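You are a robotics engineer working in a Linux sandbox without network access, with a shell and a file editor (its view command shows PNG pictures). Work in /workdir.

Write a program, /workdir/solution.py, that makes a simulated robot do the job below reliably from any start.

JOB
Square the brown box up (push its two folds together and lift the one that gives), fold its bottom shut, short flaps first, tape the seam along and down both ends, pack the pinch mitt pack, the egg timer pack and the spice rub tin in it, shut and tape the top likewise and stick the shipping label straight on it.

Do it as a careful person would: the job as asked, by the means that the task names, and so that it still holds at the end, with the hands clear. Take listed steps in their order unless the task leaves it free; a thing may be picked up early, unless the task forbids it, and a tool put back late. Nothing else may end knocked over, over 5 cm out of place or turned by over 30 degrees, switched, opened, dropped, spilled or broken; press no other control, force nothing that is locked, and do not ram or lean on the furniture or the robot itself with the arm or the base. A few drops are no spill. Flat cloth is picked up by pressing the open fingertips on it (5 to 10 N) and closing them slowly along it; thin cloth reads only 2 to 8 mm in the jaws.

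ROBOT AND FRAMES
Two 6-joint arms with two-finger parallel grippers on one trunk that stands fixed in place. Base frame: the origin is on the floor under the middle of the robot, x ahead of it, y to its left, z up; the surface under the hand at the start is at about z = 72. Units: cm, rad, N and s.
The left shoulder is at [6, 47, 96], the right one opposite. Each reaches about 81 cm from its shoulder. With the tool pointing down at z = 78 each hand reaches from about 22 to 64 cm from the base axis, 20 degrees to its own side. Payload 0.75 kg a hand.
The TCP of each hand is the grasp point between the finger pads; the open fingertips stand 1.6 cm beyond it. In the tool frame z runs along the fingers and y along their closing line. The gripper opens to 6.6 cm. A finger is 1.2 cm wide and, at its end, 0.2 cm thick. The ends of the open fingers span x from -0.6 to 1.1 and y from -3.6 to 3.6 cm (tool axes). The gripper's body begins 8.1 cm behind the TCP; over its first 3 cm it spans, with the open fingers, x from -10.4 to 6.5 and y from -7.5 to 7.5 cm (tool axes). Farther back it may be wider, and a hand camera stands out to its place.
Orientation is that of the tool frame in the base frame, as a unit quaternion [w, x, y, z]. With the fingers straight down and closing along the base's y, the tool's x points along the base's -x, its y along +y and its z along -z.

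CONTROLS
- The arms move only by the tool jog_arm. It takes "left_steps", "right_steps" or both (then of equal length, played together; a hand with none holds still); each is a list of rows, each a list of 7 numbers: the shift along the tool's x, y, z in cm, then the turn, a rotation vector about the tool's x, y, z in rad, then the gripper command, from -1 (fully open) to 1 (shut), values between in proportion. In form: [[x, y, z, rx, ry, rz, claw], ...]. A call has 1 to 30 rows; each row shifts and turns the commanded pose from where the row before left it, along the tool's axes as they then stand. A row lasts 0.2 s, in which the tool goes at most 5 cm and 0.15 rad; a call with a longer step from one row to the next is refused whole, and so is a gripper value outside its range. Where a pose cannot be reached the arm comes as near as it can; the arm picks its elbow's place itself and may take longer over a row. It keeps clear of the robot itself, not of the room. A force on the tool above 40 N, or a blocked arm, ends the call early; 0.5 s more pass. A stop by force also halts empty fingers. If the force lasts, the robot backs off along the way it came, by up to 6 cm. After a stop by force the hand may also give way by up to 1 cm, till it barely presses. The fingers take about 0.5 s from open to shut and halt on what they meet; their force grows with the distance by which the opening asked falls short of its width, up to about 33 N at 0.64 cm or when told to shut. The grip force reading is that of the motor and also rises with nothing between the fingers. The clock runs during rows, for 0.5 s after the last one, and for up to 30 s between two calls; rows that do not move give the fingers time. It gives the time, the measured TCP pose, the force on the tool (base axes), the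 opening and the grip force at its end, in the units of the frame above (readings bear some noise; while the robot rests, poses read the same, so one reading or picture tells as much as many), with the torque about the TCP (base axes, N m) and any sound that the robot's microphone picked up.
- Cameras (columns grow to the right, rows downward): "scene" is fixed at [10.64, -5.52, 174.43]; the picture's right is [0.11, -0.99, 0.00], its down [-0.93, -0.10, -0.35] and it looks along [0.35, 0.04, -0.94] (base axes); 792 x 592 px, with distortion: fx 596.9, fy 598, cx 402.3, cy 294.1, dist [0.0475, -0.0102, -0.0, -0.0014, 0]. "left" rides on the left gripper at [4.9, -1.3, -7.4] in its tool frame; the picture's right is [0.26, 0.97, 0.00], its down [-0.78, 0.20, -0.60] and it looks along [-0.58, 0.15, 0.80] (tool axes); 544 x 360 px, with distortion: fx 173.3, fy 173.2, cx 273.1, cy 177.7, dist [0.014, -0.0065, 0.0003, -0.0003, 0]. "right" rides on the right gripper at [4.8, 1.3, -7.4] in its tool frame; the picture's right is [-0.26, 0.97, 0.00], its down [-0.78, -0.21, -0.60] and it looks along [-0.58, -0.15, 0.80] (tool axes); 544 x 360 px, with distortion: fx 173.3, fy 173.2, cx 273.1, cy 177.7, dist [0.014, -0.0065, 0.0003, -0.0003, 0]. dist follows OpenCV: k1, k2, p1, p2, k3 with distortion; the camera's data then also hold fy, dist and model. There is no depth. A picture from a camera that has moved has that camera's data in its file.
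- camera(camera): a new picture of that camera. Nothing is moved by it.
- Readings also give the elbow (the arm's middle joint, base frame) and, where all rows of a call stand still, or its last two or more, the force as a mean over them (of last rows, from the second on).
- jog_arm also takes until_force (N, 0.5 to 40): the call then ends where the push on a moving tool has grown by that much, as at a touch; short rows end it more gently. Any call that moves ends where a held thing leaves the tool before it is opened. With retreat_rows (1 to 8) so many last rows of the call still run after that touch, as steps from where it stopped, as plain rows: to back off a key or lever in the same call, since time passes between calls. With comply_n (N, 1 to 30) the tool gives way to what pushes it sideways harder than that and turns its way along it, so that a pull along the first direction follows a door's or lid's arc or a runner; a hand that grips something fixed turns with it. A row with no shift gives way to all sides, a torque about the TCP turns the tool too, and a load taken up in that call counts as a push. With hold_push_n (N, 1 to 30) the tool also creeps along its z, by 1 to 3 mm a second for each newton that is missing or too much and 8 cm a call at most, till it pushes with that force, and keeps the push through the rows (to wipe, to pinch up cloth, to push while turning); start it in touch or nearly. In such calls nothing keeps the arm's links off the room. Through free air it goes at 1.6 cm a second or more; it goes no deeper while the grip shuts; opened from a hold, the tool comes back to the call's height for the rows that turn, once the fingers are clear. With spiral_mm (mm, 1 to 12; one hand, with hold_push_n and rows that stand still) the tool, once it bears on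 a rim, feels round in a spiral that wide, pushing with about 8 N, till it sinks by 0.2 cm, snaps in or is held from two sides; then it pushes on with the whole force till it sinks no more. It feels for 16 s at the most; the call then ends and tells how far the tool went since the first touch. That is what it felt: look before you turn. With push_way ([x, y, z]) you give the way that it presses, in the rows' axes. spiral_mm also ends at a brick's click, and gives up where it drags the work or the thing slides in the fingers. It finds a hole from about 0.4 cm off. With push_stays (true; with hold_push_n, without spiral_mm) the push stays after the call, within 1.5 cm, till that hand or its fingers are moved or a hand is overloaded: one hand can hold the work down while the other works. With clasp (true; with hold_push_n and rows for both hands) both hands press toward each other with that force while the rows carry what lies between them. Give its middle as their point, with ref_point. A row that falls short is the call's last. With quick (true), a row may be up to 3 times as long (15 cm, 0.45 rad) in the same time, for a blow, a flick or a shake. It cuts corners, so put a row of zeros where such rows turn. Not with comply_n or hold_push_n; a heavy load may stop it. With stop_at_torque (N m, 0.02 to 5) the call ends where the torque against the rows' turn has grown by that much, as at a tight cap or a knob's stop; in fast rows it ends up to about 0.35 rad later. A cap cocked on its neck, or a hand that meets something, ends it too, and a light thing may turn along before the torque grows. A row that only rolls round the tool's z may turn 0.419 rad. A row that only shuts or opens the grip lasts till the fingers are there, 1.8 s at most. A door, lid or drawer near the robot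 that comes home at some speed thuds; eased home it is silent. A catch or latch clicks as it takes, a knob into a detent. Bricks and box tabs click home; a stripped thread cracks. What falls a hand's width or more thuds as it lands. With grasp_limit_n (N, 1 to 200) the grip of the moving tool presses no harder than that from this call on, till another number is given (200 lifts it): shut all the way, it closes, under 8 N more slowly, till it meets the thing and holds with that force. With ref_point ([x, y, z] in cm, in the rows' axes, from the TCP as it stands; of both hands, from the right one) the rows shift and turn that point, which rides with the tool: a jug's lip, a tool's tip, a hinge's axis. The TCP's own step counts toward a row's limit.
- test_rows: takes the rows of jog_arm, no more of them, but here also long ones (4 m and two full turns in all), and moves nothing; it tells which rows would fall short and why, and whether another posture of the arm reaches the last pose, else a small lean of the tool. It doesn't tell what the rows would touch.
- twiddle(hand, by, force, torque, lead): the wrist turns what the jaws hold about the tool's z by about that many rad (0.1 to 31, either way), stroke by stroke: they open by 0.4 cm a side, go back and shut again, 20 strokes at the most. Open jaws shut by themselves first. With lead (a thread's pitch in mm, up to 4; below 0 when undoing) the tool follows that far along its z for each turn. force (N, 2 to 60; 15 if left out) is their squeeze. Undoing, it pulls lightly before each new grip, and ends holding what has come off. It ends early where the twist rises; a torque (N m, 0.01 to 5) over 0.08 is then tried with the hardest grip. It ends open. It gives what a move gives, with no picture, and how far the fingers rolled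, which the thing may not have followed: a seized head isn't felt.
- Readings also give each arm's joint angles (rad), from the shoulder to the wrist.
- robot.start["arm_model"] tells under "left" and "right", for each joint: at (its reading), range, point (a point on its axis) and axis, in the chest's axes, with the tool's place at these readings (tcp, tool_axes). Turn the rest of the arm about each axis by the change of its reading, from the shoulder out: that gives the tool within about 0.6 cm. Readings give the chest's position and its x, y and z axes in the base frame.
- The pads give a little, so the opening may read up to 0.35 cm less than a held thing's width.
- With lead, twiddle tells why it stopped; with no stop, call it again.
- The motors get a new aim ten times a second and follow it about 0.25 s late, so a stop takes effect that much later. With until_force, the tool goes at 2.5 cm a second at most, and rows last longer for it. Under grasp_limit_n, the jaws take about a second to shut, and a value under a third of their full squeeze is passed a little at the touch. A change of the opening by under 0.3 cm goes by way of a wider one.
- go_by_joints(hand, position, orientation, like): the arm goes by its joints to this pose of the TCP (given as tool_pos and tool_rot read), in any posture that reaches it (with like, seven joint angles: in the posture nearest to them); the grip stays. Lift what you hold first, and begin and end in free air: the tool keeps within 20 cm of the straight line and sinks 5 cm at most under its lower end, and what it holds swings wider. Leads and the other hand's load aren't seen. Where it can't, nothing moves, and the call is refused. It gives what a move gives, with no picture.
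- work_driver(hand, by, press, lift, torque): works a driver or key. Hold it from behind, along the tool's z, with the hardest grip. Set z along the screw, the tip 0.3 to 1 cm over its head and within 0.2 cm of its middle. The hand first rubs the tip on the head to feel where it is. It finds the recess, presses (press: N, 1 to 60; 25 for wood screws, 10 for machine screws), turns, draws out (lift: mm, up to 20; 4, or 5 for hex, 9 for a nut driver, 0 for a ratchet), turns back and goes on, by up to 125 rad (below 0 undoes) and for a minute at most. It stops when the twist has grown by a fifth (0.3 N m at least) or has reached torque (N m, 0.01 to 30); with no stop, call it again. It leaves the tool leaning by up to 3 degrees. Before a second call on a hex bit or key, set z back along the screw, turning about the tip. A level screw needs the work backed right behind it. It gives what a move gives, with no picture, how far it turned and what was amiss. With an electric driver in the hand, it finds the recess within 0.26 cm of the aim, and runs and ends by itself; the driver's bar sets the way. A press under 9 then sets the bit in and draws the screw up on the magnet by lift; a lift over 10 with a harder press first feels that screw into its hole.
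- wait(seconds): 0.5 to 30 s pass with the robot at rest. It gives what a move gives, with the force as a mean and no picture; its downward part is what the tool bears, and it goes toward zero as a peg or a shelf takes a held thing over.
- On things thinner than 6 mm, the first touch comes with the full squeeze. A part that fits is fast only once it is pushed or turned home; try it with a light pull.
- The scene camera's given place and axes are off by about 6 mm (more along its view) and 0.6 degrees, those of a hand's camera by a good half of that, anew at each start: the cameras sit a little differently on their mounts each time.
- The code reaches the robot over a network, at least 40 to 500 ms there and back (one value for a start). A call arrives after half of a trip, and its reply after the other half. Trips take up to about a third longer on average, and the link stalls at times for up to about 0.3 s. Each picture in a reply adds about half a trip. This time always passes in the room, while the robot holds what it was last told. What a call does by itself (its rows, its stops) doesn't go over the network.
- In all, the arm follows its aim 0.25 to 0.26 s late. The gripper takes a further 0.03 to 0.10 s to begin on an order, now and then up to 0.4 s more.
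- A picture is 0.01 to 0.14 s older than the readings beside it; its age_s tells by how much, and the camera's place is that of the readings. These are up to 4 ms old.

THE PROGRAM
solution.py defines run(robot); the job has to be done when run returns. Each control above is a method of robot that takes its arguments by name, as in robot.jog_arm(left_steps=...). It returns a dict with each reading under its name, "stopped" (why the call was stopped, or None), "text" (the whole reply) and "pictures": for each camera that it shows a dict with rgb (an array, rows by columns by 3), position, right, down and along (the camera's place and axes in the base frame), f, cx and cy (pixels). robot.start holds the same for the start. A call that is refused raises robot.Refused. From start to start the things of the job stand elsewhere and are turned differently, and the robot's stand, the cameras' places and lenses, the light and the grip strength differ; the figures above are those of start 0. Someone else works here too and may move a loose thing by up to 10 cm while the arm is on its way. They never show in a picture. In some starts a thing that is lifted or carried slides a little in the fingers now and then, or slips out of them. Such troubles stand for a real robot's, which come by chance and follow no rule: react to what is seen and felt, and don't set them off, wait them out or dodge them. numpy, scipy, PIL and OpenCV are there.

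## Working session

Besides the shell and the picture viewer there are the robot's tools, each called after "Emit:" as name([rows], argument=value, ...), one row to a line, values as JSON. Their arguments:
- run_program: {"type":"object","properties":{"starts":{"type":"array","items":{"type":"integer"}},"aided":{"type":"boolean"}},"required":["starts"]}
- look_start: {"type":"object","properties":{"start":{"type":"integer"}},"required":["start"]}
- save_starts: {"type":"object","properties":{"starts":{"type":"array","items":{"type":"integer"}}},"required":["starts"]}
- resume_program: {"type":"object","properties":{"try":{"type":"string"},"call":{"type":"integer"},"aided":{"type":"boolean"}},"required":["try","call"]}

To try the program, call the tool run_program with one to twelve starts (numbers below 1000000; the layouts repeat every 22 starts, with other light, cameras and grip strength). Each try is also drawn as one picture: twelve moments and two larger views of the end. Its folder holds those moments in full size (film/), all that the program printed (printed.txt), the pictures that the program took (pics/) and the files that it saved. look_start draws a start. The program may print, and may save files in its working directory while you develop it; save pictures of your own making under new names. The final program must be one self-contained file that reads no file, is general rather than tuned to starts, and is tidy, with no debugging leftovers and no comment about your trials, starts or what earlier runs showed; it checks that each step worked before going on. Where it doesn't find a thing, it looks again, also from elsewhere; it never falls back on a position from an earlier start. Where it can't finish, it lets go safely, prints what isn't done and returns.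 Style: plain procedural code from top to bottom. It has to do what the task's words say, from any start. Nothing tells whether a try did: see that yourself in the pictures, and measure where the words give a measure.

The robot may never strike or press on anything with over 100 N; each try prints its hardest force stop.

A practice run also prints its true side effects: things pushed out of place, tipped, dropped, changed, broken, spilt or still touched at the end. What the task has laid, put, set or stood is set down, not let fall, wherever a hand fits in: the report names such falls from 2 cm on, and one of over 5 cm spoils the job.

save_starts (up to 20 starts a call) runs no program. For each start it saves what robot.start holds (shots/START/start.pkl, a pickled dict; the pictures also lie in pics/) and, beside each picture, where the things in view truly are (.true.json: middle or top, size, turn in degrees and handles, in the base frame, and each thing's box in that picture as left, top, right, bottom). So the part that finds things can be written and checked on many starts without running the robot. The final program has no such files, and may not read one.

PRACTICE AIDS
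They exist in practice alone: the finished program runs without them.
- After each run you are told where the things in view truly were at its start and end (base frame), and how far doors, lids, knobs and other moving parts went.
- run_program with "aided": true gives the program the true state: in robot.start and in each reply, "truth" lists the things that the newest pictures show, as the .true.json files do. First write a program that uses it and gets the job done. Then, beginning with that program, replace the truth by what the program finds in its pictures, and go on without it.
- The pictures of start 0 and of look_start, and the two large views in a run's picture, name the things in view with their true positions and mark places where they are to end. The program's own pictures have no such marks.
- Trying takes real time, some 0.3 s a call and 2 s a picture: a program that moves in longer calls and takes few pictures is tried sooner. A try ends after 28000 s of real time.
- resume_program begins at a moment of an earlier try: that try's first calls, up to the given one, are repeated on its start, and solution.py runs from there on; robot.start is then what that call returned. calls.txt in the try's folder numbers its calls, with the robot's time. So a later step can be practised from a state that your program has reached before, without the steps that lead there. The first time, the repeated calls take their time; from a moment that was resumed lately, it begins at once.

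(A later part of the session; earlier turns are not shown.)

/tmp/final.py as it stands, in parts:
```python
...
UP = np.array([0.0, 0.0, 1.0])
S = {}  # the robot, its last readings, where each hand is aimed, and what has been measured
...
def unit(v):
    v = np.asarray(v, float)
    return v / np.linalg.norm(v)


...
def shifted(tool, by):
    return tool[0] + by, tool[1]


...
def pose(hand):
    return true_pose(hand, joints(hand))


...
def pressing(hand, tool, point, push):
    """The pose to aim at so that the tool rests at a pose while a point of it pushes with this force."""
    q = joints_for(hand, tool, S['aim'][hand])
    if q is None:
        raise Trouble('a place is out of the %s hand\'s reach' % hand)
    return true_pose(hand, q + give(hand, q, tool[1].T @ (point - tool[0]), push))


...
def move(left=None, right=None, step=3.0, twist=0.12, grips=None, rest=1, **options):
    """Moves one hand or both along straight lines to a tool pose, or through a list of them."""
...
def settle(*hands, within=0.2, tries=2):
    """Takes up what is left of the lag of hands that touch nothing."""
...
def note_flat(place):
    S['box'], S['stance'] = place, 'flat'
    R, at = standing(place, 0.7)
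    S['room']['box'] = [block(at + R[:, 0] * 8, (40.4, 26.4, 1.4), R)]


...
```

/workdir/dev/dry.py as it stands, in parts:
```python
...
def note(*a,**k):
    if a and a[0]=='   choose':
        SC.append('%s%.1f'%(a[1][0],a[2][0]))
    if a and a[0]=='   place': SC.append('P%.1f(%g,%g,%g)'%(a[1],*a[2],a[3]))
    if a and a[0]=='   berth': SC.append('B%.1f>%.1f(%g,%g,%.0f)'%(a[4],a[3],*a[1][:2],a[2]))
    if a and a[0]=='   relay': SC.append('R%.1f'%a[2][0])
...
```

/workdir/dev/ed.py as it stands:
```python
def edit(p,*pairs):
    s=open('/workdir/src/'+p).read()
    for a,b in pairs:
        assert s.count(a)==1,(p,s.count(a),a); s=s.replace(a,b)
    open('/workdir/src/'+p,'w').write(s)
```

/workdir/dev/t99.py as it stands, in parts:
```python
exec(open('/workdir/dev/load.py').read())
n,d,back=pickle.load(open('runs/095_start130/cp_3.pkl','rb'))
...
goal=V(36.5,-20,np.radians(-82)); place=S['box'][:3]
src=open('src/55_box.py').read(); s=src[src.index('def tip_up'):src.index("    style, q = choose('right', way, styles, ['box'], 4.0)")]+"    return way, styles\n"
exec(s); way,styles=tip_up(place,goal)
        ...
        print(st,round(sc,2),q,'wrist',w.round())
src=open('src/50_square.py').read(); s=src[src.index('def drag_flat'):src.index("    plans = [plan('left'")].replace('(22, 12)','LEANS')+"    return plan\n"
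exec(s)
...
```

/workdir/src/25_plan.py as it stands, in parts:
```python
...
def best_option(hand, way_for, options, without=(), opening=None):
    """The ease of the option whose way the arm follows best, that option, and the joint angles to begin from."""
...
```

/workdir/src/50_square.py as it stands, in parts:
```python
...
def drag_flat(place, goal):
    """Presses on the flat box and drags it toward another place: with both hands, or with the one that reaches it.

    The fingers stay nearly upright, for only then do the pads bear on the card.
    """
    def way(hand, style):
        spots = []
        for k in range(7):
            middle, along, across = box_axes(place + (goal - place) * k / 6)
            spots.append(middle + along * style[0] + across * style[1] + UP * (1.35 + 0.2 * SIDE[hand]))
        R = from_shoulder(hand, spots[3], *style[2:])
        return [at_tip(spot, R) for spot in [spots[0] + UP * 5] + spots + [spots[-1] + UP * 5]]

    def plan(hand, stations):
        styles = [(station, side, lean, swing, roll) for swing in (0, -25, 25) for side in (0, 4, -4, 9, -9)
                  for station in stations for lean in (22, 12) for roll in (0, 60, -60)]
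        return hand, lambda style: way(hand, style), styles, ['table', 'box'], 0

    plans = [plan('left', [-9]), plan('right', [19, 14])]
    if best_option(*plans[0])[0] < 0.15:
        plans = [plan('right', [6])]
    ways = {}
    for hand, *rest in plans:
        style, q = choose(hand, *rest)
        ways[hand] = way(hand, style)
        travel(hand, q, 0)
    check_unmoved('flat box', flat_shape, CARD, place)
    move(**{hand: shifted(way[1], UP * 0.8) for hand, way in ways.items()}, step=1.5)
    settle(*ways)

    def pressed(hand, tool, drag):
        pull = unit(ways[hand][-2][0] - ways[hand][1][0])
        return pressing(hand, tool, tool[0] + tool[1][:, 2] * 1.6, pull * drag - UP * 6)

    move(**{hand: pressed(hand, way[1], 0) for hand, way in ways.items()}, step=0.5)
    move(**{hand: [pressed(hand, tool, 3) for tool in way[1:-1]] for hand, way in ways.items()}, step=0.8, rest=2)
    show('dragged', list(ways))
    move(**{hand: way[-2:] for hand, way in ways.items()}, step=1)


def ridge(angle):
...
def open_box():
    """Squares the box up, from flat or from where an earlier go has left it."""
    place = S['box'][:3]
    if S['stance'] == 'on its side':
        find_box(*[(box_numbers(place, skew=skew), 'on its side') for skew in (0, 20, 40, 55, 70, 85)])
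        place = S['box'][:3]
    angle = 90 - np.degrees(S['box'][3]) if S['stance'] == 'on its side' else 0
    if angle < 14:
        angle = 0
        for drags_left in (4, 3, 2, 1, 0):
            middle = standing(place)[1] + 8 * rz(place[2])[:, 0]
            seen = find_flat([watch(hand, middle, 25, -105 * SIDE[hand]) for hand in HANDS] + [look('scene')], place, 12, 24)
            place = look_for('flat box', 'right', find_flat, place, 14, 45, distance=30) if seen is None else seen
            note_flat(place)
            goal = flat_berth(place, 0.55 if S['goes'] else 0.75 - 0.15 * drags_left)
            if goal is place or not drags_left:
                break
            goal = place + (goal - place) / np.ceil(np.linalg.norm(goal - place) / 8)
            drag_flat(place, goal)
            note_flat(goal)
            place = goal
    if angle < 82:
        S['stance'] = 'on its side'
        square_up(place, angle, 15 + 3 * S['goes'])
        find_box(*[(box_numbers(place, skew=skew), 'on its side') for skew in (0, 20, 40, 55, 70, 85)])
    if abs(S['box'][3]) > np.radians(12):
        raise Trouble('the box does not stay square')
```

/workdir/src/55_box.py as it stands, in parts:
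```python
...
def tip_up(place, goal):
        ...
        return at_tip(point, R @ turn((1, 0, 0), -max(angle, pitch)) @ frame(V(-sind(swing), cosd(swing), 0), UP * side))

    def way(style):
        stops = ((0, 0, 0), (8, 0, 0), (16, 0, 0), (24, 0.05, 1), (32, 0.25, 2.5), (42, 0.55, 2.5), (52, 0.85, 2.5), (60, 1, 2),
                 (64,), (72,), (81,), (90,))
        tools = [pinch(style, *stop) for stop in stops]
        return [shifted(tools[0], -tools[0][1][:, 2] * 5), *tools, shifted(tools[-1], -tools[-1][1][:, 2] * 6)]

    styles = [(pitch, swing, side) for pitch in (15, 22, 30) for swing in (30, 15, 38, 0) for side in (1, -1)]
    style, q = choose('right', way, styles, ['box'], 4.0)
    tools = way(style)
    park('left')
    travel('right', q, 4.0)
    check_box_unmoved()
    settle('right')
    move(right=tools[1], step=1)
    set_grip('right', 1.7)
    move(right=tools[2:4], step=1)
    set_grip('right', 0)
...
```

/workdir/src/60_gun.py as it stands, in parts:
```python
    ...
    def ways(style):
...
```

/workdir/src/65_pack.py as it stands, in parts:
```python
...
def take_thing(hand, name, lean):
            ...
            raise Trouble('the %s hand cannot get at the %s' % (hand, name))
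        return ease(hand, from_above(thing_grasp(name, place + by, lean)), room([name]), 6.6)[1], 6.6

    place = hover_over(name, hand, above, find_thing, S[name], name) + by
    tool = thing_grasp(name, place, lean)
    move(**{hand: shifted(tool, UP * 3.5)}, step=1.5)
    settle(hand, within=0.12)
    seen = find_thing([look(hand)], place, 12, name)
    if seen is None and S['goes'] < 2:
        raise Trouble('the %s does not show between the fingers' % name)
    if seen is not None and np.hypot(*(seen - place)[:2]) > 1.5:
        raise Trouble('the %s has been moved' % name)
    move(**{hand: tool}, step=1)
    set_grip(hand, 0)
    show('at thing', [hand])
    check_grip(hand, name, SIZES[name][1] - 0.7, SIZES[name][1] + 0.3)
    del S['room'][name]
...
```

```bash
cd /workdir; python3 - <<'EOF'
import sys
sys.path.insert(0,'/workdir/dev')
from ed import edit
edit('55_box.py',
 ("""for swing in (30, 15, 38, 0) for side in (1, -1)]
""", """for swing in (30, 15, 38, 0) for side in (1, -1)]
    styles += [(30, 50, 1), (30, -15, -1)]
"""))
edit('50_square.py',
 ("""    def plan(hand, stations):
        styles = [(station, side, lean, swing, roll) for swing in (0, -25, 25) for side in (0, 4, -4, 9, -9)
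                  for station in stations for lean in (22, 12) for roll in (0, 60, -60)]
        return hand, lambda style: way(hand, style), styles, ['table', 'box'], 0

    plans = [plan('left', [-9]), plan('right', [19, 14])]
    if best_option(*plans[0])[0] < 0.15:
        plans = [plan('right', [6])]
""", """    def plan(hand, stations, leans=(22, 12)):
        styles = [(station, side, lean, swing, roll) for swing in (0, -25, 25) for side in (0, 4, -4, 9, -9)
                  for station in stations for lean in leans for roll in (0, 60, -60)]
        return hand, lambda style: way(hand, style), styles, ['table', 'box'], 0

    left = next((one for one in (plan('left', [-9]), plan('left', [-10.5], [25])) if best_option(*one)[0] >= 0.15), None)
    plans = [left, plan('right', [19, 14])] if left else [plan('right', [6])]
    goal = goal if left else np.r_[goal[:2], place[2]]
"""),
 ("""    move(**{hand: way[-2:] for hand, way in ways.items()}, step=1)
""", """    move(**{hand: way[-2:] for hand, way in ways.items()}, step=1)
    return goal
"""),
 ("""    \"\"\"Presses on the flat box and drags it toward another place: with both hands, or with the one that reaches it.

    The fingers stay nearly upright, for only then do the pads bear on the card.
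""", """    \"\"\"Presses on the flat box and drags it toward another place, and returns where it should then be.

    Both hands do so if they reach it; one alone cannot turn it. The fingers stay nearly upright, for only then
    do the pads bear on the card.
"""),
 ("for drags_left in (4, 3, 2, 1, 0):", "for drags_left in range(6, -1, -1):"),
 ("0.75 - 0.15 * drags_left)", "min(0.75, 0.87 - 0.12 * drags_left))"),
 ("""            goal = place + (goal - place) / np.ceil(np.linalg.norm(goal - place) / 8)
            drag_flat(place, goal)
            note_flat(goal)
            place = goal
""", """            place = drag_flat(place, place + (goal - place) / np.ceil(np.linalg.norm(goal - place) / 8))
            note_flat(place)
"""))
EOF
sed -n 1,162p src/25_plan.py
```

```text
# ---------------------------------------------------------------- keeping clear of things

def hand_points(hand, opening):
    """Points on the outside of the gripper, in tool axes."""
    half = opening / 2
    one_side = [(x + (x_base - x) * t, half + thick * t, 1.6 - 7.1 * t) for t in (0, 0.25, 0.5, 0.75, 1)
                for x, x_base in ((-0.35, -2.3), (0.85, 3.3)) for thick in (0, 2.2)]
    one_side += [(-2, 7.5, -8.1), (2, 7.5, -8.1), (-2, 7.5, -11), (2, 7.5, -11), (-2, 3.7, -8.1), (2, 3.7, -8.1),
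                (4.5, 3, -10.5), (-10.4, 2.2, -11.8), (-8.5, 2.2, -10), (-6, 2.2, -12), (-7.5, 2.2, -15.5),
                (3, 3, -15), (-3, 3, -15), (3, 3.5, -21), (-3, 3.5, -21)]
    lens = [(x, SIDE[hand] * y, z) for x, y, z in ((6.5, 1.3, -8), (5, 1.3, -6.9), (5.5, 2.6, -8), (5.5, 0, -8))]
    return np.vstack([one_side, V(*one_side) * V(1, -1, 1), lens])


def arm_cloud(hand, q, opening=None):
    """Points on the gripper, on what it holds and under the forearm."""
    elbow, wrist = arm_points(hand, q)[:2]
    p, R = true_pose(hand, q)
    points = hand_points(hand, S['grip'][hand] if opening is None else opening)
    points = np.vstack([points, S['held'].get(hand, np.zeros((0, 3)))])
    return np.vstack([points @ R.T + p, [elbow + (wrist - elbow) * t - 3.5 * UP for t in (0.3, 0.55, 0.8)]])


def block(middle, size, R=np.eye(3)):
    return V(*middle), R, V(*size) / 2


def clearance(points, blocks):
    """The least distance of any point from any block; below zero where one is inside."""
    least = np.inf
    for middle, R, half in blocks:
        d = np.abs((points - middle) @ R) - half
        least = min(least, (np.linalg.norm(np.maximum(d, 0), axis=1) + np.minimum(d.max(1), 0)).min())
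    return least


def room(without=()):
    return [one for name, blocks in S['room'].items() if name not in without for one in blocks]


def other_arm(hand):
    """Blocks around the other hand and its forearm."""
    other = HANDS[hand == 'left']
    elbow, wrist, p, R = arm_points(other, S['aim'][other])
    blocks = [block(p + R @ V(0.3, 0, -3), (5, S['grip'][other] + 4, 9), R), block(p + R @ V(1.5, 0, -9.5), (9, 15, 4), R),
              block(p + R @ V(-3.5, 0, -13), (14, 6, 6), R), block(p + R @ V(0, 0, -19), (7, 7, 8), R),
              block((elbow + wrist) / 2, (7, 7, 30), frame(wrist - elbow, np.cross(UP, wrist - elbow)))]
    if other in S['held']:
        low, high = S['held'][other].min(0), S['held'][other].max(0)
        blocks.append(block(p + R @ (low + high) / 2, high - low, R))
    return blocks


def pointing(hand, p, target, roll=0.0):
    """Joint angles that put the tool at p, pointing at a target, with this angle of the last joint."""
    z = unit(target - p)
    for q in sorted(postures(hand, p, frame(z, V(0.3, 1, 0.1))), key=lambda q: abs(q[3])):
        q[5] = roll
        if allowed(q, 0.1):
            return q
    return None


def raised(hand, q, by):
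    p, R = true_pose(hand, q)
    back = unit((shoulder(hand) - p) * V(1, 1, 0))
    for draw in (0, 0.5, 1):
        up = joints_for(hand, (p + (UP + draw * back) * by, R), q)
        if allowed(up):
            return up
    return q


def ease(hand, way, blocks=(), opening=None):
    """How easily an arm follows a list of tool poses (below 0: not at all), and from which joint angles."""
    rows = [way[0]] + straight({hand: way[0]}, {hand: way}, 3.0, 0.12)[hand]
    best = (-np.inf, None)
    for q in joints_for(hand, way[0]):
        path = follow(hand, rows, q)
        if path is not None:
            path = np.array(path)
            spare = np.minimum(path - Q_LOW, Q_HIGH - path).min(0)
            score = min(1, np.abs(path[:, 4]).min() / 0.45, spare.min() / 0.2, (path[:, 2].min() - CRANK) / 0.4)
            if blocks:
                score = min(score, clearance(np.vstack([arm_cloud(hand, q, opening) for q in path]), blocks) / 2)
            best = max(best, (score - 0.02 * np.abs(path[:, 3]).mean(), q), key=lambda entry: entry[0])
    return best


def best_option(hand, way_for, options, without=(), opening=None):
    """The ease of the option whose way the arm follows best, that option, and the joint angles to begin from."""
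    best, blocks = (0, None, None), room(without)
    for option in options:
        score, q = ease(hand, way_for(option), blocks, opening)
        if score > best[0] + (0.05 if best[2] is not None else 0):
            best = score, option, q
        if score > 0.9:
            break
    return best


def choose(hand, *plan):
    option, q = best_option(hand, *plan)[1:]
    note('   choose', hand, (round(best_option(hand, *plan)[0], 2), option))
    if q is None:
        raise Trouble('the %s hand has no way to do the next step' % hand)
    return option, q


def both(way):
    """The arguments of move for a function that gives each hand's way."""
    return {hand: way(hand) for hand in HANDS}


def from_above(tool, height=9):
    return [shifted(tool, UP * height), tool]


def travel(hand, goal, opening=None, margin=2.5):
    """Takes a hand through free air to a tool pose or to joint angles, by the joints and clear of things.

    If the other hand has only been taking a picture, it gets out of the way first.
    """
    watcher, S['watcher'] = S['watcher'], None
    if watcher not in (None, hand):
        park(watcher)
    if opening is not None and hand not in S['held']:
        S['grip'][hand] = opening
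    start, obstacles = S['aim'][hand], [*S['room'].values(), other_arm(hand)]
    goals = joints_for(hand, goal) if isinstance(goal, tuple) else [goal] * (goal is not None)
    if not goals:
        raise Trouble('a place is out of the %s hand\'s reach' % hand)
    end = min(goals, key=lambda q: np.abs(q - start).sum() + abs(q[3]))

    def gaps(path):
        cloud = np.vstack([arm_cloud(hand, q) for q in path])
        return V(*[clearance(cloud, blocks) for blocks in obstacles])

    need = np.minimum(margin, gaps([start, end]) - 0.3)
    routes = [[]] + [[raised(hand, start, by), raised(hand, end, by)] for by in (5, 10, 18)]
    for x, y, z in ((32, 22, 106), (30, 36, 108), (32, 28, 116)):
        p = V(x, -y * SIDE[hand], z)
        via = pointing(hand, p, p - UP, (start[5] + end[5]) / 2)
        if via is not None:
            routes += [[via], [raised(hand, start, 10), via, raised(hand, end, 10)]]
    best = (-np.inf, None)
    for route in routes:
        stops = [start] + route + [end]
        path = [q for a, b in zip(stops, stops[1:]) for q in joint_line(hand, a, b)]
        best = max(best, ((gaps(path) - need).min(), path), key=lambda entry: entry[0])
        if best[0] >= 0:
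            break
    tight(hand, best[0], dict(zip([*S['room'], 'arm'], zip(gaps([end]), gaps(best[1])))))
    if (gaps(best[1]) < np.minimum(need, 0.5) - 0.7).any():
        raise Trouble('the %s hand finds no free way' % hand)
    if run_joints(hand, best[1]) and run_joints(hand, joint_line(hand, S['aim'][hand], end)):
        raise Trouble('the %s hand was stopped on its way' % hand)


def park(hand):
    p = V(30, -34 * SIDE[hand], 104)
    travel(hand, pointing(hand, p, p - UP))
```

```bash
cd /workdir; cat src/20_move.py; dev/L 095 120 0 140 170 | grep -n -i "berth\|flat\|dragged\|TROUBLE" | head -50
```

```text
# ---------------------------------------------------------------- motion

def begin(robot):
    S.update({'put back': {}}, robot=robot, reading=robot.start, grip={}, aim={}, sent={}, held={}, weight={}, watcher=None, heard='',
             drift={hand: np.zeros(6) for hand in HANDS}, bias={hand: np.zeros(6) for hand in HANDS},
             casts={'left': [], 'right': [], 'scene': []},
             error={'left': np.zeros(18), 'right': np.zeros(18), 'scene': np.zeros(6)},
             room={'table': [block((60, 0, TABLE - 10), (200, 300, 20))], 'bench': [block((0, 0, 73), (39, 130, 21))],
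                   'leaflet': [block((76, -20, 85), (30, 70, 28))]})
    for hand in HANDS:
        take_stock(hand)
        S['grip'][hand] = 6.6


def read_pose(hand):
    w, x, y, z = S['reading'][hand + '_tool_rot']
    return V(*S['reading'][hand + '_tool_pos']), Rotation.from_quat([x, y, z, w]).as_matrix()


def joints(hand):
    """The measured joint angles, refined by the finer reading of the tool's pose."""
    q = np.delete(S['reading'][hand + '_joint angles'], 2)
    fine = nearest_posture(hand, *read_pose(hand), q)
    return fine if fine is not None and np.abs(fine - q).max() < 0.03 else q


def pose(hand):
    return true_pose(hand, joints(hand))


def aim(hand):
    return true_pose(hand, S['aim'][hand])


def tip(hand, y=0.0):
    p, R = pose(hand)
    return p + R @ V(0.25, y, 1.6)


def gap(hand):
    return S['reading'][hand + '_finger_gap']


def between(a, b, share):
    return a[0] + (b[0] - a[0]) * share, a[1] @ rot(rotvec(a[1].T @ b[1]) * share)


def follow(hand, tools, q):
    """Joint angles along a run of tool poses, or None where the arm cannot keep to it."""
    path = []
    for tool in tools:
        new = joints_for(hand, tool, q)
        if not allowed(new) or np.abs(new - q).max() > 0.9:
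            return None
        path.append(new)
        q = new
    return path


def straight(start, ways, step, twist):
    """Rows along straight lines through each hand's waypoints; the hands pass their waypoints together."""
    rows, last = {hand: [] for hand in ways}, dict(start)
    for i in range(max(len(way) for way in ways.values())):
        goal = {hand: way[min(i, len(way) - 1)] for hand, way in ways.items()}
        n = max(max(np.linalg.norm(goal[h][0] - last[h][0]) / step,
                    np.linalg.norm(rotvec(last[h][1].T @ goal[h][1])) / twist) for h in ways)
        n = max(1, int(np.ceil(n - 1e-6)))
        for hand in ways:
            rows[hand] += [between(last[hand], goal[hand], k / n) for k in range(1, n + 1)]
        last = goal
    return rows


def give(hand, q, point, push):
    """How far the joints give way when a point (in tool axes) pushes with this force."""
    def place(q):
        p, R = forward(hand, q)
        return p + R @ point

    return V(*[(place(q + 1e-3 * e) - place(q)) @ push for e in np.eye(6)]) * 10 / STIFFNESS


def pressing(hand, tool, point, push):
    """The pose to aim at so that the tool rests at a pose while a point of it pushes with this force."""
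    q = joints_for(hand, tool, S['aim'][hand])
    if q is None:
        raise Trouble('a place is out of the %s hand\'s reach' % hand)
    return true_pose(hand, q + give(hand, q, tool[1].T @ (point - tool[0]), push))


def order_for(hand, q, drift):
    """The pose to command so that the soft joints come to rest at q, against their weight and friction."""
    def energy(q):
        elbow, wrist, p = arm_points(hand, q)[:3]
        return (0.43 * elbow[2] + 0.24 * wrist[2] + 0.26 * p[2]) / 30

    sag = V(0, 1, 0.88, 1, 1, 0) * V(*[energy(q) - energy(q + 1e-3 * e) for e in np.eye(6)]) / 1e-3
    friction = V(0.1, 0.14 + 0.62 * abs(sag[1]), 0.38, 0.15, 0.16, 0.12)
    load = give(hand, q, *S['weight'][hand]) if hand in S['weight'] else 0
    return forward(hand, q + S['bias'][hand] + load + np.radians(friction * drift - sag))


def take_stock(hand, push=np.zeros(3)):
    """Takes the hand to be aimed where it is, while its fingertips push with this force."""
    S['aim'][hand], S['bias'][hand] = joints(hand), give(hand, joints(hand), V(0, 0, 1.6), push)
    S['sent'][hand] = order_for(hand, S['aim'][hand], S['drift'][hand])


def orders_along(hand, path):
    """The poses to command along a joint path, and the way that each joint last moved."""
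    orders, last, drift = [], S['aim'][hand], S['drift'][hand]
    for q in path:
        drift = np.clip(drift + (q - last) / 0.002, -1, 1)
        orders.append((order_for(hand, q, drift), drift))
        last = q
    return orders


def play(paths, rest=1, **options):
    """Runs joint paths as rows of jog_arm. Returns why it stopped early, or None."""
    count = max(len(path) for path in paths.values()) + rest
    paths = {hand: list(path) + [path[-1]] * (count - len(path)) for hand, path in paths.items()}
    orders = {hand: orders_along(hand, path) for hand, path in paths.items()}
    plan, last = [], S['sent']
    for i in range(count):
        goal = {hand: orders[hand][i][0] for hand in paths}
        parts = straight(last, {hand: [goal[hand]] for hand in paths}, 4.95, 0.149)
        plan += [(i, dict(zip(parts, part))) for part in zip(*parts.values())]
        last = goal
    size = int(np.ceil(len(plan) / np.ceil(len(plan) / 30)))
    for first in range(0, len(plan), size):
        part, rows = plan[first:first + size], {}
        lines = {hand: [S['sent'][hand]] + [goal[hand] for _, goal in part] for hand in paths}
        for hand, line in lines.items():
            claw = float(np.clip(1 - S['grip'][hand] / 3.3, -1, 1))
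            rows[hand + '_steps'] = [[*map(float, R0.T @ (p - p0)), *map(float, rotvec(R0.T @ R)), claw]
                                     for (p0, R0), (p, R) in zip(line, line[1:])]
        S['reading'] = S['robot'].jog_arm(**rows, **options)
        S['heard'] += ''.join(line for line in S['reading']['text'].splitlines() if line.startswith('heard'))
        stopped = S['reading']['stopped']
        if 'out of reach' in S['reading']['text']:
            stopped = stopped or 'fell short'
        for hand, line in lines.items():
            if stopped:
                S['drift'][hand] = np.zeros(6)
                take_stock(hand)
            else:
                S['sent'][hand], S['drift'][hand] = line[-1], orders[hand][part[-1][0]][1]
                S['aim'][hand] = nearest_posture(hand, *forward(hand, paths[hand][part[-1][0]]), joints(hand))
        if stopped:
            return stopped
    return None


def move(left=None, right=None, step=3.0, twist=0.12, grips=None, rest=1, **options):
    """Moves one hand or both along straight lines to a tool pose, or through a list of them."""
    S['grip'].update(grips or {})
    ways = {hand: way if isinstance(way, list) else [way]
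            for hand, way in (('left', left), ('right', right)) if way is not None}
    for hand in grips or {}:
        ways.setdefault(hand, [aim(hand)])
    rows = straight({hand: aim(hand) for hand in ways}, ways, step, twist)
    paths = {hand: follow(hand, rows[hand], S['aim'][hand]) for hand in ways}
    for hand in ways:
        if paths[hand] is None:
            raise Trouble('the %s hand cannot follow its way' % hand)
    stopped = play(paths, rest, **options)
    if stopped and not options:
        raise Trouble('a move was stopped: %s' % stopped)
    return stopped


def set_grip(hand, opening, rest=3, **options):
    S['grip'][hand] = opening
    return play({hand: [S['aim'][hand]]}, rest, **options)


def joint_line(hand, start, goal):
    """Evenly spaced joint angles from start to goal, no row longer than jog_arm takes."""
    fine = [forward(hand, start + (goal - start) * k / 12) for k in range(13)]
    need = max(max(np.linalg.norm(b[0] - a[0]) / 4.2, np.linalg.norm(rotvec(a[1].T @ b[1])) / 0.135)
               for a, b in zip(fine, fine[1:]))
    n = int(max(12 * need, np.abs(goal - start).max() / 0.2)) + 1
    return [start + (goal - start) * k / n for k in range(1, n + 1)]


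def run_joints(hand, path):
    """Runs one hand's joint path; a stretch where the wrist is nearly straight is left to go_by_joints."""
    bends = np.abs([q[4] for q in path])
    straight_wrist = np.flatnonzero(bends < 0.3)
    if not len(straight_wrist):
        return play({hand: path})
    first = straight_wrist[0]
    last = min([i for i in range(first, len(path)) if bends[i] >= 0.3] + [len(path) - 1])
    stopped = play({hand: path[:first] or [S['aim'][hand]]}, rest=0)
    if stopped:
        return stopped
    (p, R), drift = orders_along(hand, path[first:last + 1])[-1]
    S['reading'] = S['robot'].go_by_joints(hand=hand, position=p.tolist(), like=np.insert(path[last], 2, 0).tolist(),
                                           orientation=np.roll(Rotation.from_matrix(R).as_quat(), 1).tolist())
    S['aim'][hand], S['sent'][hand], S['drift'][hand] = path[last], (p, R), drift
    if S['reading']['stopped']:
        take_stock(hand)
        return S['reading']['stopped']
    return run_joints(hand, path[last + 1:]) if path[last + 1:] else None


def settle(*hands, within=0.2, tries=2):
    """Takes up what is left of the lag of hands that touch nothing."""
    goals = {hand: aim(hand) for hand in hands}
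    for _ in range(tries):
        off = [hand for hand, (p, R) in goals.items()
               if np.linalg.norm(p - pose(hand)[0]) > within or np.linalg.norm(rotvec(R @ pose(hand)[1].T)) > 0.015]
        for hand in off:
            take_stock(hand)
        if not off:
            return
        move(**{hand: goals[hand] for hand in off}, step=1.5)


def bear_up(*hands, gain=0.8, reach=3.3):
    """Commands each hand farther on by what its load has held it back, up to a reach that limits the force."""
    for hand in hands:
        q = S['aim'][hand]
        bias = S['bias'][hand] + gain * (q - joints(hand))
        arm = np.linalg.norm((aim(hand)[0] - shoulder(hand))[:2])
        most = V(reach / arm, 0.0, 0.0, 0.02, 0.0, 0.02)
        S['bias'][hand] = np.clip(bias, -most, most)


def relax(*hands):
    for hand in hands:
        S['bias'][hand] = np.zeros(6)


def forget_load(hand):
    for record in ('held', 'weight', 'put back'):
        S[record].pop(hand, None)


def check_grip(hand, what, least, most):
    if not least < gap(hand) < most:
        raise Trouble('the %s is not properly in the %s hand' % (what, hand))


def touch(hand, by, newtons=6.0, step=0.4):
    """Shifts a hand slowly until it meets something. Tells whether it did."""
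    return move(**{hand: shifted(aim(hand), by)}, step=step, until_force=newtons) is not None


1:=== 0 find the flat box go 0 call 0 t0 cpu 0
2: saw [3] flat [30.65 -16.15 -64.37] ERR [-0.55 0.25 -0.37] [209 0.93] 
4: saw [32] flat [31.42 -16.46 -64.93] ERR False [] 
14: saw [52] flat [31.35 -16.5 -64.95] ERR False [556 0.97] 
15: berth [34 -16 -1.57] -90.0 0.9268027317366809 -0.12922211336387376
18: unmoved flat box 0.66 0.64 [-1.2 0 0 ]
19:dragged [63] l tip [38.12 -7.11 73.24] lag [-1.07 -1.35 0.99] [-1 -0 -1] F [-12 13 12] gap 0.0
20:dragged [63] r tip [42.75 -30.81 72.98] lag [0.11 -0.06 0.02] [0 -0 0] F [10 6 -8] gap 0.0
21: saw [70] flat [36.09 -17.02 -76.09] ERR [-0.01 -0.12 -0.09] [547 0.97] 
22: berth [36 -17 -1.57] -90.0 0.9611500140552707 -0.40261627082251916
25: unmoved flat box 0.73 0.73 [-1.2 0 0 ]
26:dragged [81] l tip [36.56 -7.7 73.29] lag [-0.84 -1.05 1.09] [-1 -1 -1] F [-11 13 9] gap 0.0
27:dragged [81] r tip [44.59 -31.49 72.91] lag [0.14 -0 0.01] [0 -0 -0] F [11 5 -7] gap 0.01
28: saw [88] flat [37.67 -16.76 -83.33] ERR [0.07 -0.16 -0.33] [534 0.97] 
29: berth [36 -17 -1.57] -90.0 0.9769811030838027 -0.4645119967402792
32: unmoved flat box 0.74 0.73 [-1.2 0 0 ]
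33:dragged [99] l tip [35.23 -8.43 73.31] lag [1.21 -0 1.28] [-1 -1 1] F [8 -11 -1] gap 0.0
34:dragged [99] r tip [44.53 -31.24 72.9 ] lag [0.17 0.04 0.01] [0 -0 0] F [11 5 -7] gap 0.0
35: saw [106] flat [36.48 -17.51 -81.78] ERR [0.08 -0.11 -0.78] [536 0.96] 
36: berth [36 -17 -1.57] -90.0 0.9763775980718632 -0.4746291672782137
39: unmoved flat box 0.74 0.72 [-1.2 0 0 ]
40:dragged [117] l tip [37.02 -7.38 73.31] lag [-0.43 -0.87 1.24] [-1 -1 -0] F [6 -15 -2] gap 0.03
41:dragged [117] r tip [44.43 -31.34 72.91] lag [0.09 -0.1 0.02] [0 -0 -0] F [11 4 -8] gap 0.0
42: saw [124] flat [37.63 -16.73 -85.9 ] ERR [0.13 -0.13 -0.9 ] [527 0.97] 
43: berth [36 -17 -1.57] -90.0 0.9825193181860509 -0.18390948813658436
46:TROUBLE 124 Trouble the right hand has no way to do the next step [('open_box', 1520), ('square_up', 1428), ('choose', 510)]
49: saw [144] flat [37.87 -16.75 -86.05] ERR False [532 0.95] 
50: berth [36 -17 -1.57] -90.0 0.9812869989682859 -0.2700739397296505
53: unmoved flat box 0.74 0.76 [-1.2 0 0 ]
54:dragged [155] l tip [31.26 -8.42 73.34] lag [1.03 -0.28 1.31] [-2 -1 1] F [10 -16 -3] gap 0.0
55:dragged [155] r tip [44.4 -31.18 72.89] lag [0.09 0.02 0 ] [-0 0 0] F [11 4 -7] gap 0.0
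56: saw [162] flat [36.11 -17.02 -83.82] ERR [0.11 -0.12 -0.82] [534 0.95] 
57: berth [36 -17 -1.57] -90.0 0.9827171731627812 -0.06857834318760994
60: unmoved flat box 0.74 0.71 [-1.2 0 0 ]
61:dragged [173] l tip [36.36 -7.78 73.25] lag [-1.01 -1.09 1.04] [-1 -0 -1] F [-11 14 10] gap 0.0
62:dragged [173] r tip [44.38 -31.27 72.88] lag [-0.03 0.16 -0.01] [-0 -0 0] F [11 5 -7] gap 0.0
63: saw [180] flat [36.93 -16.97 -87.95] ERR [0.13 -0.17 -0.95] [523 0.95] 
66: unmoved flat box 0.78 0.78 [0 0 0]
```

```bash
cd /workdir; python3 - <<'EOF'
import sys
sys.path.insert(0,'/workdir/dev')
from ed import edit
edit('50_square.py',
 ("""    def pressed(hand, tool, drag):
        pull = unit(ways[hand][-2][0] - ways[hand][1][0])
        return pressing(hand, tool, tool[0] + tool[1][:, 2] * 1.6, pull * drag - UP * 6)

    move(**{hand: pressed(hand, way[1], 0) for hand, way in ways.items()}, step=0.5)
""", """    sunk = dict.fromkeys(ways, 0.0)  # how far the card gives way under each hand

    def pressed(hand, tool, drag):
        tool, pull = shifted(tool, -UP * sunk[hand]), unit(ways[hand][-2][0] - ways[hand][1][0])
        return pressing(hand, tool, tool[0] + tool[1][:, 2] * 1.6, pull * drag - UP * 6)

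    for _ in range(2):
        move(**{hand: pressed(hand, way[1], 0) for hand, way in ways.items()}, step=0.5, rest=2)
        sunk = {hand: np.clip(way[1][0][2] - pose(hand)[0][2], 0, 0.9) for hand, way in ways.items()}
        note('   sunk', sunk)
"""),
 ("""    settle(*ways)

    sunk""", """    settle(*ways)
    sunk"""))
edit('65_pack.py', ("if seen is None and S['goes'] < 2:", "if seen is None and not S['goes']:"))
EOF
time dev/dryall 2>&1 | tail -30 | cut -c1-260
```

```text
0 10s 2:B0.1>0.9(42,-10,-96)
1 11s 3:P1.0(38,-10,-88)
2 13s 3:P1.0(38,-13,-88)
3 13s 2:B0.8>1.0(42,-10,-78)
4 13s 2:B0.8>1.0(36,-9,-90)
5 12s 2:B-0.1>1.0(38,-7,-90)
6 16s 2:B0.8>1.0(40,-7,-90)
7 17s 2:B-0.9>0.9(34,-7,-90) B0.5>0.9(34,-7,-90)
8 10s 2:B0.4>1.0(42,-10,-96)
9 16s 2:B0.4>1.0(38,-17,-90)
10 15s 2:B-0.2>0.9(34,-16,-90)
11 11s 3:P1.0(38,-10,-88)
12 13s 2:B0.3>1.0(44,-9,-90)
13 17s 2:B-0.5>1.0(44,-12,-96) R0.3
14 17s 2:B-2.4>1.0(40,-18,-78) | 11:R0.4
15 15s 2:B-0.3>1.0(40,-17,-84) l0.5 R0.4
16 13s 3:P1.0(38,-15,-88)
17 15s 2:B-0.3>0.9(36,-15,-90) R0.5
18 17s 2:B-0.2>0.6(40,-9,-90) R0.4
19 15s 3:P1.0(38,-14,-88)
20 33s 2:B-1.1>0.6(34,-21,-90) B-4.8>0.7(34,-21,-90) l0.3 | 3:P0.7(35,-20,-82) r0.5 | 8:P0.7(37,-20,6) l0.4 R0.2 | 11:R0.3 R0.3 | 13:P0.6(35,-20,-82) r0.5
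21 11s 2:B-1.9>0.9(38,-18,-90) l0.3
real	2m58.787s
user	5m21.259s
sys	0m0.266s
```

```bash
cd /workdir; python3 dev/build.py; wc solution.py
```

```text
long lines 1 lines 2452
  2452  15221 110773 solution.py
```

Emit:
run_program(starts=[300,301,303,304,306,307,308,313,315,317,318,321])

```text
start 300: the program ran to its end; ended at 1648 s after 657 calls; force stops 0; side effects: none; picture: runs/096_start300/film.png
truly, at the start (base frame, cm): brown box middle [36.0, -18.6, 72.2], turned -66.0 degrees; pinch mitt pack middle [44.8, 18.8, 74.4], turned 129.0 degrees; brown box inside top [31.9, -20.4, 80.3], turned -66.0 degrees; egg timer pack middle [38.2, 12.7, 74.2], turned 133.0 degrees; spice rub tin middle [31.5, 6.5, 74.4], turned 133.0 degrees; shipping label middle [64.8, 7.6, 79.5], turned -111.0 degrees; prize tray middle [38.2, 12.7, 72.4], turned 133.0 degrees; brown box left wall middle [34.3, -15.0, 72.8], turned to 2.0 degrees (shut 90.0, open 0.0); brown box left bottom flap middle [26.3, -18.5, 72.8], turned to 0.0 degrees (shut 90.0, open 0.0); brown box left top flap middle [42.3, -11.4, 72.8], turned to 0.0 degrees (shut 90.0, open 0.0); brown box front bottom flap middle [27.6, -22.3, 72.2], turned to 0.0 degrees (shut 90.0, open 0.0); brown box front top flap middle [44.3, -14.9, 72.2], turned to 0.0 degrees (shut 90.0, open 0.0); brown box back wall middle [42.5, -33.2, 73.1], turned to 178.0 degrees (shut 90.0, open 0.0); brown box back bottom flap middle [34.1, -36.9, 73.1], turned to 0.0 degrees (shut 90.0, open 0.0); brown box back top flap middle [50.8, -29.5, 73.1], turned to 0.0 degrees (shut 90.0, open 0.0); brown box right wall middle [44.1, -36.9, 72.5], turned to 2.0 degrees (shut 90.0, open 0.0)
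truly, at the end (base frame, cm): brown box middle [41.7, -22.7, 77.2], turned -178.0 degrees; shipping label middle [41.4, -18.0, 82.5], turned -88.0 degrees; brown box front top flap middle [41.6, -18.7, 82.3], turned to 90.3 degrees (shut 90.0, open 0.0); brown box right top flap middle [33.3, -14.8, 81.9], turned to 90.0 degrees (shut 90.0, open 0.0); brown box right wall middle [29.3, -14.9, 77.2], turned to 89.9 degrees (shut 90.0, open 0.0); brown box back top flap middle [41.3, -10.5, 82.3], turned to 90.1 degrees (shut 90.0, open 0.0); brown box left top flap middle [49.6, -14.3, 81.9], turned to 90.0 degrees (shut 90.0, open 0.0); brown box front bottom flap middle [41.6, -18.7, 72.2], turned to 90.0 degrees (shut 90.0, open 0.0); prize tray middle [38.2, 12.6, 72.4], turned 133.0 degrees; brown box left wall middle [53.6, -14.2, 77.2], turned to 89.9 degrees (shut 90.0, open 0.0); red tape gun middle [37.9, -62.2, 74.9], turned 8.0 degrees
truly, parts that move: brown box left wall turns from 90 (shut) to 0 (open) degrees: 2 at the start, 2 to 135 on the way, 89.9 at the end; brown box left bottom flap turns from 90 (shut) to 0 (open) degrees: 0 at the start, 0 to 136.5 on the way, 89.7 at the end; brown box left top flap turns from 90 (shut) to 0 (open) degrees: 0 at the start, 0 to 136.4 on the way, 90 at the end; brown box front bottom flap turns from 90 (shut) to 0 (open) degrees: 0 at the start, -1.5 to 90.3 on the way, 90 at the end; brown box front top flap turns from 90 (shut) to 0 (open) degrees: 0 at the start, -2.2 to 90.3 on the way, 90.3 at the end; brown box back wall turns from 90 (shut) to 0 (open) degrees: 178 at the start, 45 to 178 on the way, 90.1 at the end; brown box back bottom flap turns from 90 (shut) to 0 (open) degrees: 0 at the start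, -6 to 90.3 on the way, 90 at the end; brown box back top flap turns from 90 (shut) to 0 (open) degrees: 0 at the start, -1.6 to 90.3 on the way, 90.1 at the end
Trouble: a move was stopped: stopped in row 7 (right hand): the held thing left the tool; the commanded pose is now the measured one
The box is packed, taped and labelled.

start 301: the program ran to its end; ended at 1624 s after 728 calls; force stops 0; side effects: none; picture: runs/096_start301/film.png
truly, at the start (base frame, cm): brown box middle [41.3, -18.5, 72.2], turned -90.0 degrees; pinch mitt pack middle [50.5, 24.0, 74.4], turned 109.0 degrees; brown box inside top [36.8, -18.5, 80.3], turned -90.0 degrees; egg timer pack middle [42.2, 20.5, 74.2], turned 113.0 degrees; spice rub tin middle [33.7, 16.9, 74.4], turned 113.0 degrees; shipping label middle [64.7, 11.0, 79.5], turned -90.0 degrees; brown box left bottom flap middle [32.6, -14.5, 72.8], turned to 0.0 degrees (shut 90.0, open 0.0); brown box front bottom flap middle [32.2, -18.5, 72.2], turned to 0.0 degrees (shut 90.0, open 0.0); brown box left wall middle [41.3, -14.5, 72.8], turned to 2.0 degrees (shut 90.0, open 0.0); brown box left top flap middle [50.0, -14.5, 72.8], turned to 0.0 degrees (shut 90.0, open 0.0); brown box front top flap middle [50.4, -18.5, 72.2], turned to 0.0 degrees (shut 90.0, open 0.0); brown box back bottom flap middle [32.2, -34.5, 73.1], turned to 0.0 degrees (shut 90.0, open 0.0); brown box back wall middle [41.3, -34.5, 73.1], turned to 178.0 degrees (shut 90.0, open 0.0); brown box back top flap middle [50.4, -34.5, 73.1], turned to 0.0 degrees (shut 90.0, open 0.0); prize tray middle [42.2, 20.5, 72.4], turned 113.0 degrees
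truly, at the end (base frame, cm): brown box middle [41.4, -22.4, 77.2], turned -178.0 degrees; shipping label middle [40.8, -10.6, 82.5], turned -86.0 degrees; brown box front top flap middle [41.2, -18.3, 82.3], turned to 90.1 degrees (shut 90.0, open 0.0); brown box right top flap middle [32.9, -14.5, 81.9], turned to 90.0 degrees (shut 90.0, open 0.0); brown box right wall middle [28.8, -14.7, 77.2], turned to 89.9 degrees (shut 90.0, open 0.0); brown box back top flap middle [40.8, -10.1, 82.3], turned to 90.3 degrees (shut 90.0, open 0.0); brown box left top flap middle [49.1, -13.9, 81.9], turned to 90.0 degrees (shut 90.0, open 0.0); prize tray middle [42.2, 20.5, 72.4], turned 113.0 degrees; red tape gun middle [42.9, -54.6, 74.9], turned 7.0 degrees; brown box back wall middle [40.7, -6.0, 77.2], turned to 90.1 degrees (shut 90.0, open 0.0); brown box left wall middle [53.2, -13.7, 77.2], turned to 89.9 degrees (shut 90.0, open 0.0)
truly, parts that move: brown box left bottom flap turns from 90 (shut) to 0 (open) degrees: 0 at the start, 0 to 136.3 on the way, 89.8 at the end; brown box front bottom flap turns from 90 (shut) to 0 (open) degrees: 0 at the start, 0 to 90.3 on the way, 90 at the end; brown box left wall turns from 90 (shut) to 0 (open) degrees: 2 at the start, 2 to 135 on the way, 89.9 at the end; brown box left top flap turns from 90 (shut) to 0 (open) degrees: 0 at the start, 0 to 136.4 on the way, 90 at the end; brown box front top flap turns from 90 (shut) to 0 (open) degrees: 0 at the start, -2.5 to 90.3 on the way, 90.1 at the end; brown box back bottom flap turns from 90 (shut) to 0 (open) degrees: 0 at the start, -8.6 to 90.3 on the way, 90 at the end; brown box back wall turns from 90 (shut) to 0 (open) degrees: 178 at the start, 45 to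 178 on the way, 90.1 at the end; brown box back top flap turns from 90 (shut) to 0 (open) degrees: 0 at the start, -1.2 to 90.3 on the way, 90.3 at the end
Trouble: the spice rub tin has been moved
Trouble: a move was stopped: stopped in row 7 (right hand): the held thing left the tool; the commanded pose is now the measured one
The box is packed, taped and labelled.

start 303: the program ran to its end; ended at 1578 s after 700 calls; force stops 0; side effects: none; picture: runs/096_start303/film.png
truly, at the start (base frame, cm): brown box middle [38.9, -15.8, 72.2], turned -63.0 degrees; pinch mitt pack middle [35.0, 11.3, 74.4], turned -95.0 degrees; brown box inside top [35.0, -17.8, 80.3], turned -63.0 degrees; egg timer pack middle [44.0, 11.1, 74.2], turned -91.0 degrees; spice rub tin middle [53.2, 10.9, 74.4], turned -91.0 degrees; shipping label middle [66.2, 19.0, 79.5], turned -119.0 degrees; brown box left wall middle [37.2, -12.2, 72.8], turned to 2.0 degrees (shut 90.0, open 0.0); brown box left bottom flap middle [29.3, -16.2, 72.8], turned to 0.0 degrees (shut 90.0, open 0.0); brown box front bottom flap middle [30.8, -19.9, 72.2], turned to 0.0 degrees (shut 90.0, open 0.0); brown box back wall middle [46.1, -30.1, 73.1], turned to 178.0 degrees (shut 90.0, open 0.0); brown box back bottom flap middle [37.9, -34.2, 73.1], turned to 0.0 degrees (shut 90.0, open 0.0); brown box left top flap middle [45.0, -8.3, 72.8], turned to 0.0 degrees (shut 90.0, open 0.0); brown box front top flap middle [47.1, -11.7, 72.2], turned to 0.0 degrees (shut 90.0, open 0.0); prize tray middle [44.0, 11.1, 72.4], turned -91.0 degrees; brown box right wall middle [47.9, -33.7, 72.5], turned to 2.0 degrees (shut 90.0, open 0.0); brown box right bottom flap middle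 [40.1, -37.6, 72.5], turned to -0.0 degrees (shut 90.0, open 0.0)
truly, at the end (base frame, cm): brown box middle [41.6, -22.0, 77.2], turned -177.0 degrees; shipping label middle [41.1, -17.1, 82.5], turned -87.0 degrees; brown box front top flap middle [41.4, -18.0, 82.3], turned to 90.3 degrees (shut 90.0, open 0.0); brown box right top flap middle [33.0, -14.2, 81.9], turned to 90.0 degrees (shut 90.0, open 0.0); brown box right wall middle [29.0, -14.5, 77.2], turned to 89.6 degrees (shut 90.0, open 0.0); brown box back top flap middle [40.9, -9.8, 82.3], turned to 90.1 degrees (shut 90.0, open 0.0); brown box left top flap middle [49.2, -13.5, 81.9], turned to 90.0 degrees (shut 90.0, open 0.0); red tape gun middle [41.4, -51.5, 74.9], turned 9.0 degrees; brown box front bottom flap middle [41.4, -18.0, 72.2], turned to 90.0 degrees (shut 90.0, open 0.0); brown box left wall middle [53.3, -13.2, 77.2], turned to 89.6 degrees (shut 90.0, open 0.0); prize tray middle [44.0, 11.1, 72.4], turned -91.0 degrees
truly, parts that move: brown box left wall turns from 90 (shut) to 0 (open) degrees: 2 at the start, 2 to 135 on the way, 89.6 at the end; brown box left bottom flap turns from 90 (shut) to 0 (open) degrees: 0 at the start, 0 to 135.7 on the way, 89.7 at the end; brown box front bottom flap turns from 90 (shut) to 0 (open) degrees: 0 at the start, -0.2 to 90.3 on the way, 90 at the end; brown box back wall turns from 90 (shut) to 0 (open) degrees: 178 at the start, 45 to 178 on the way, 90.4 at the end; brown box back bottom flap turns from 90 (shut) to 0 (open) degrees: 0 at the start, -4.4 to 90.3 on the way, 90 at the end; brown box left top flap turns from 90 (shut) to 0 (open) degrees: 0 at the start, 0 to 136.8 on the way, 90 at the end; brown box front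 top flap turns from 90 (shut) to 0 (open) degrees: 0 at the start, -1.8 to 90.3 on the way, 90.3 at the end; brown box right wall turns from 90 (shut) to 0 (open) degrees: 2 at the start, 2 to 135 on the way, 89.6 at the end
Trouble: a move was stopped: stopped in row 7 (left hand): the held thing left the tool; the commanded pose is now the measured one
The box is packed, taped and labelled.

start 304: the program ran to its end; ended at 1750 s after 671 calls; force stops 0; side effects: none; picture: runs/096_start304/film.png
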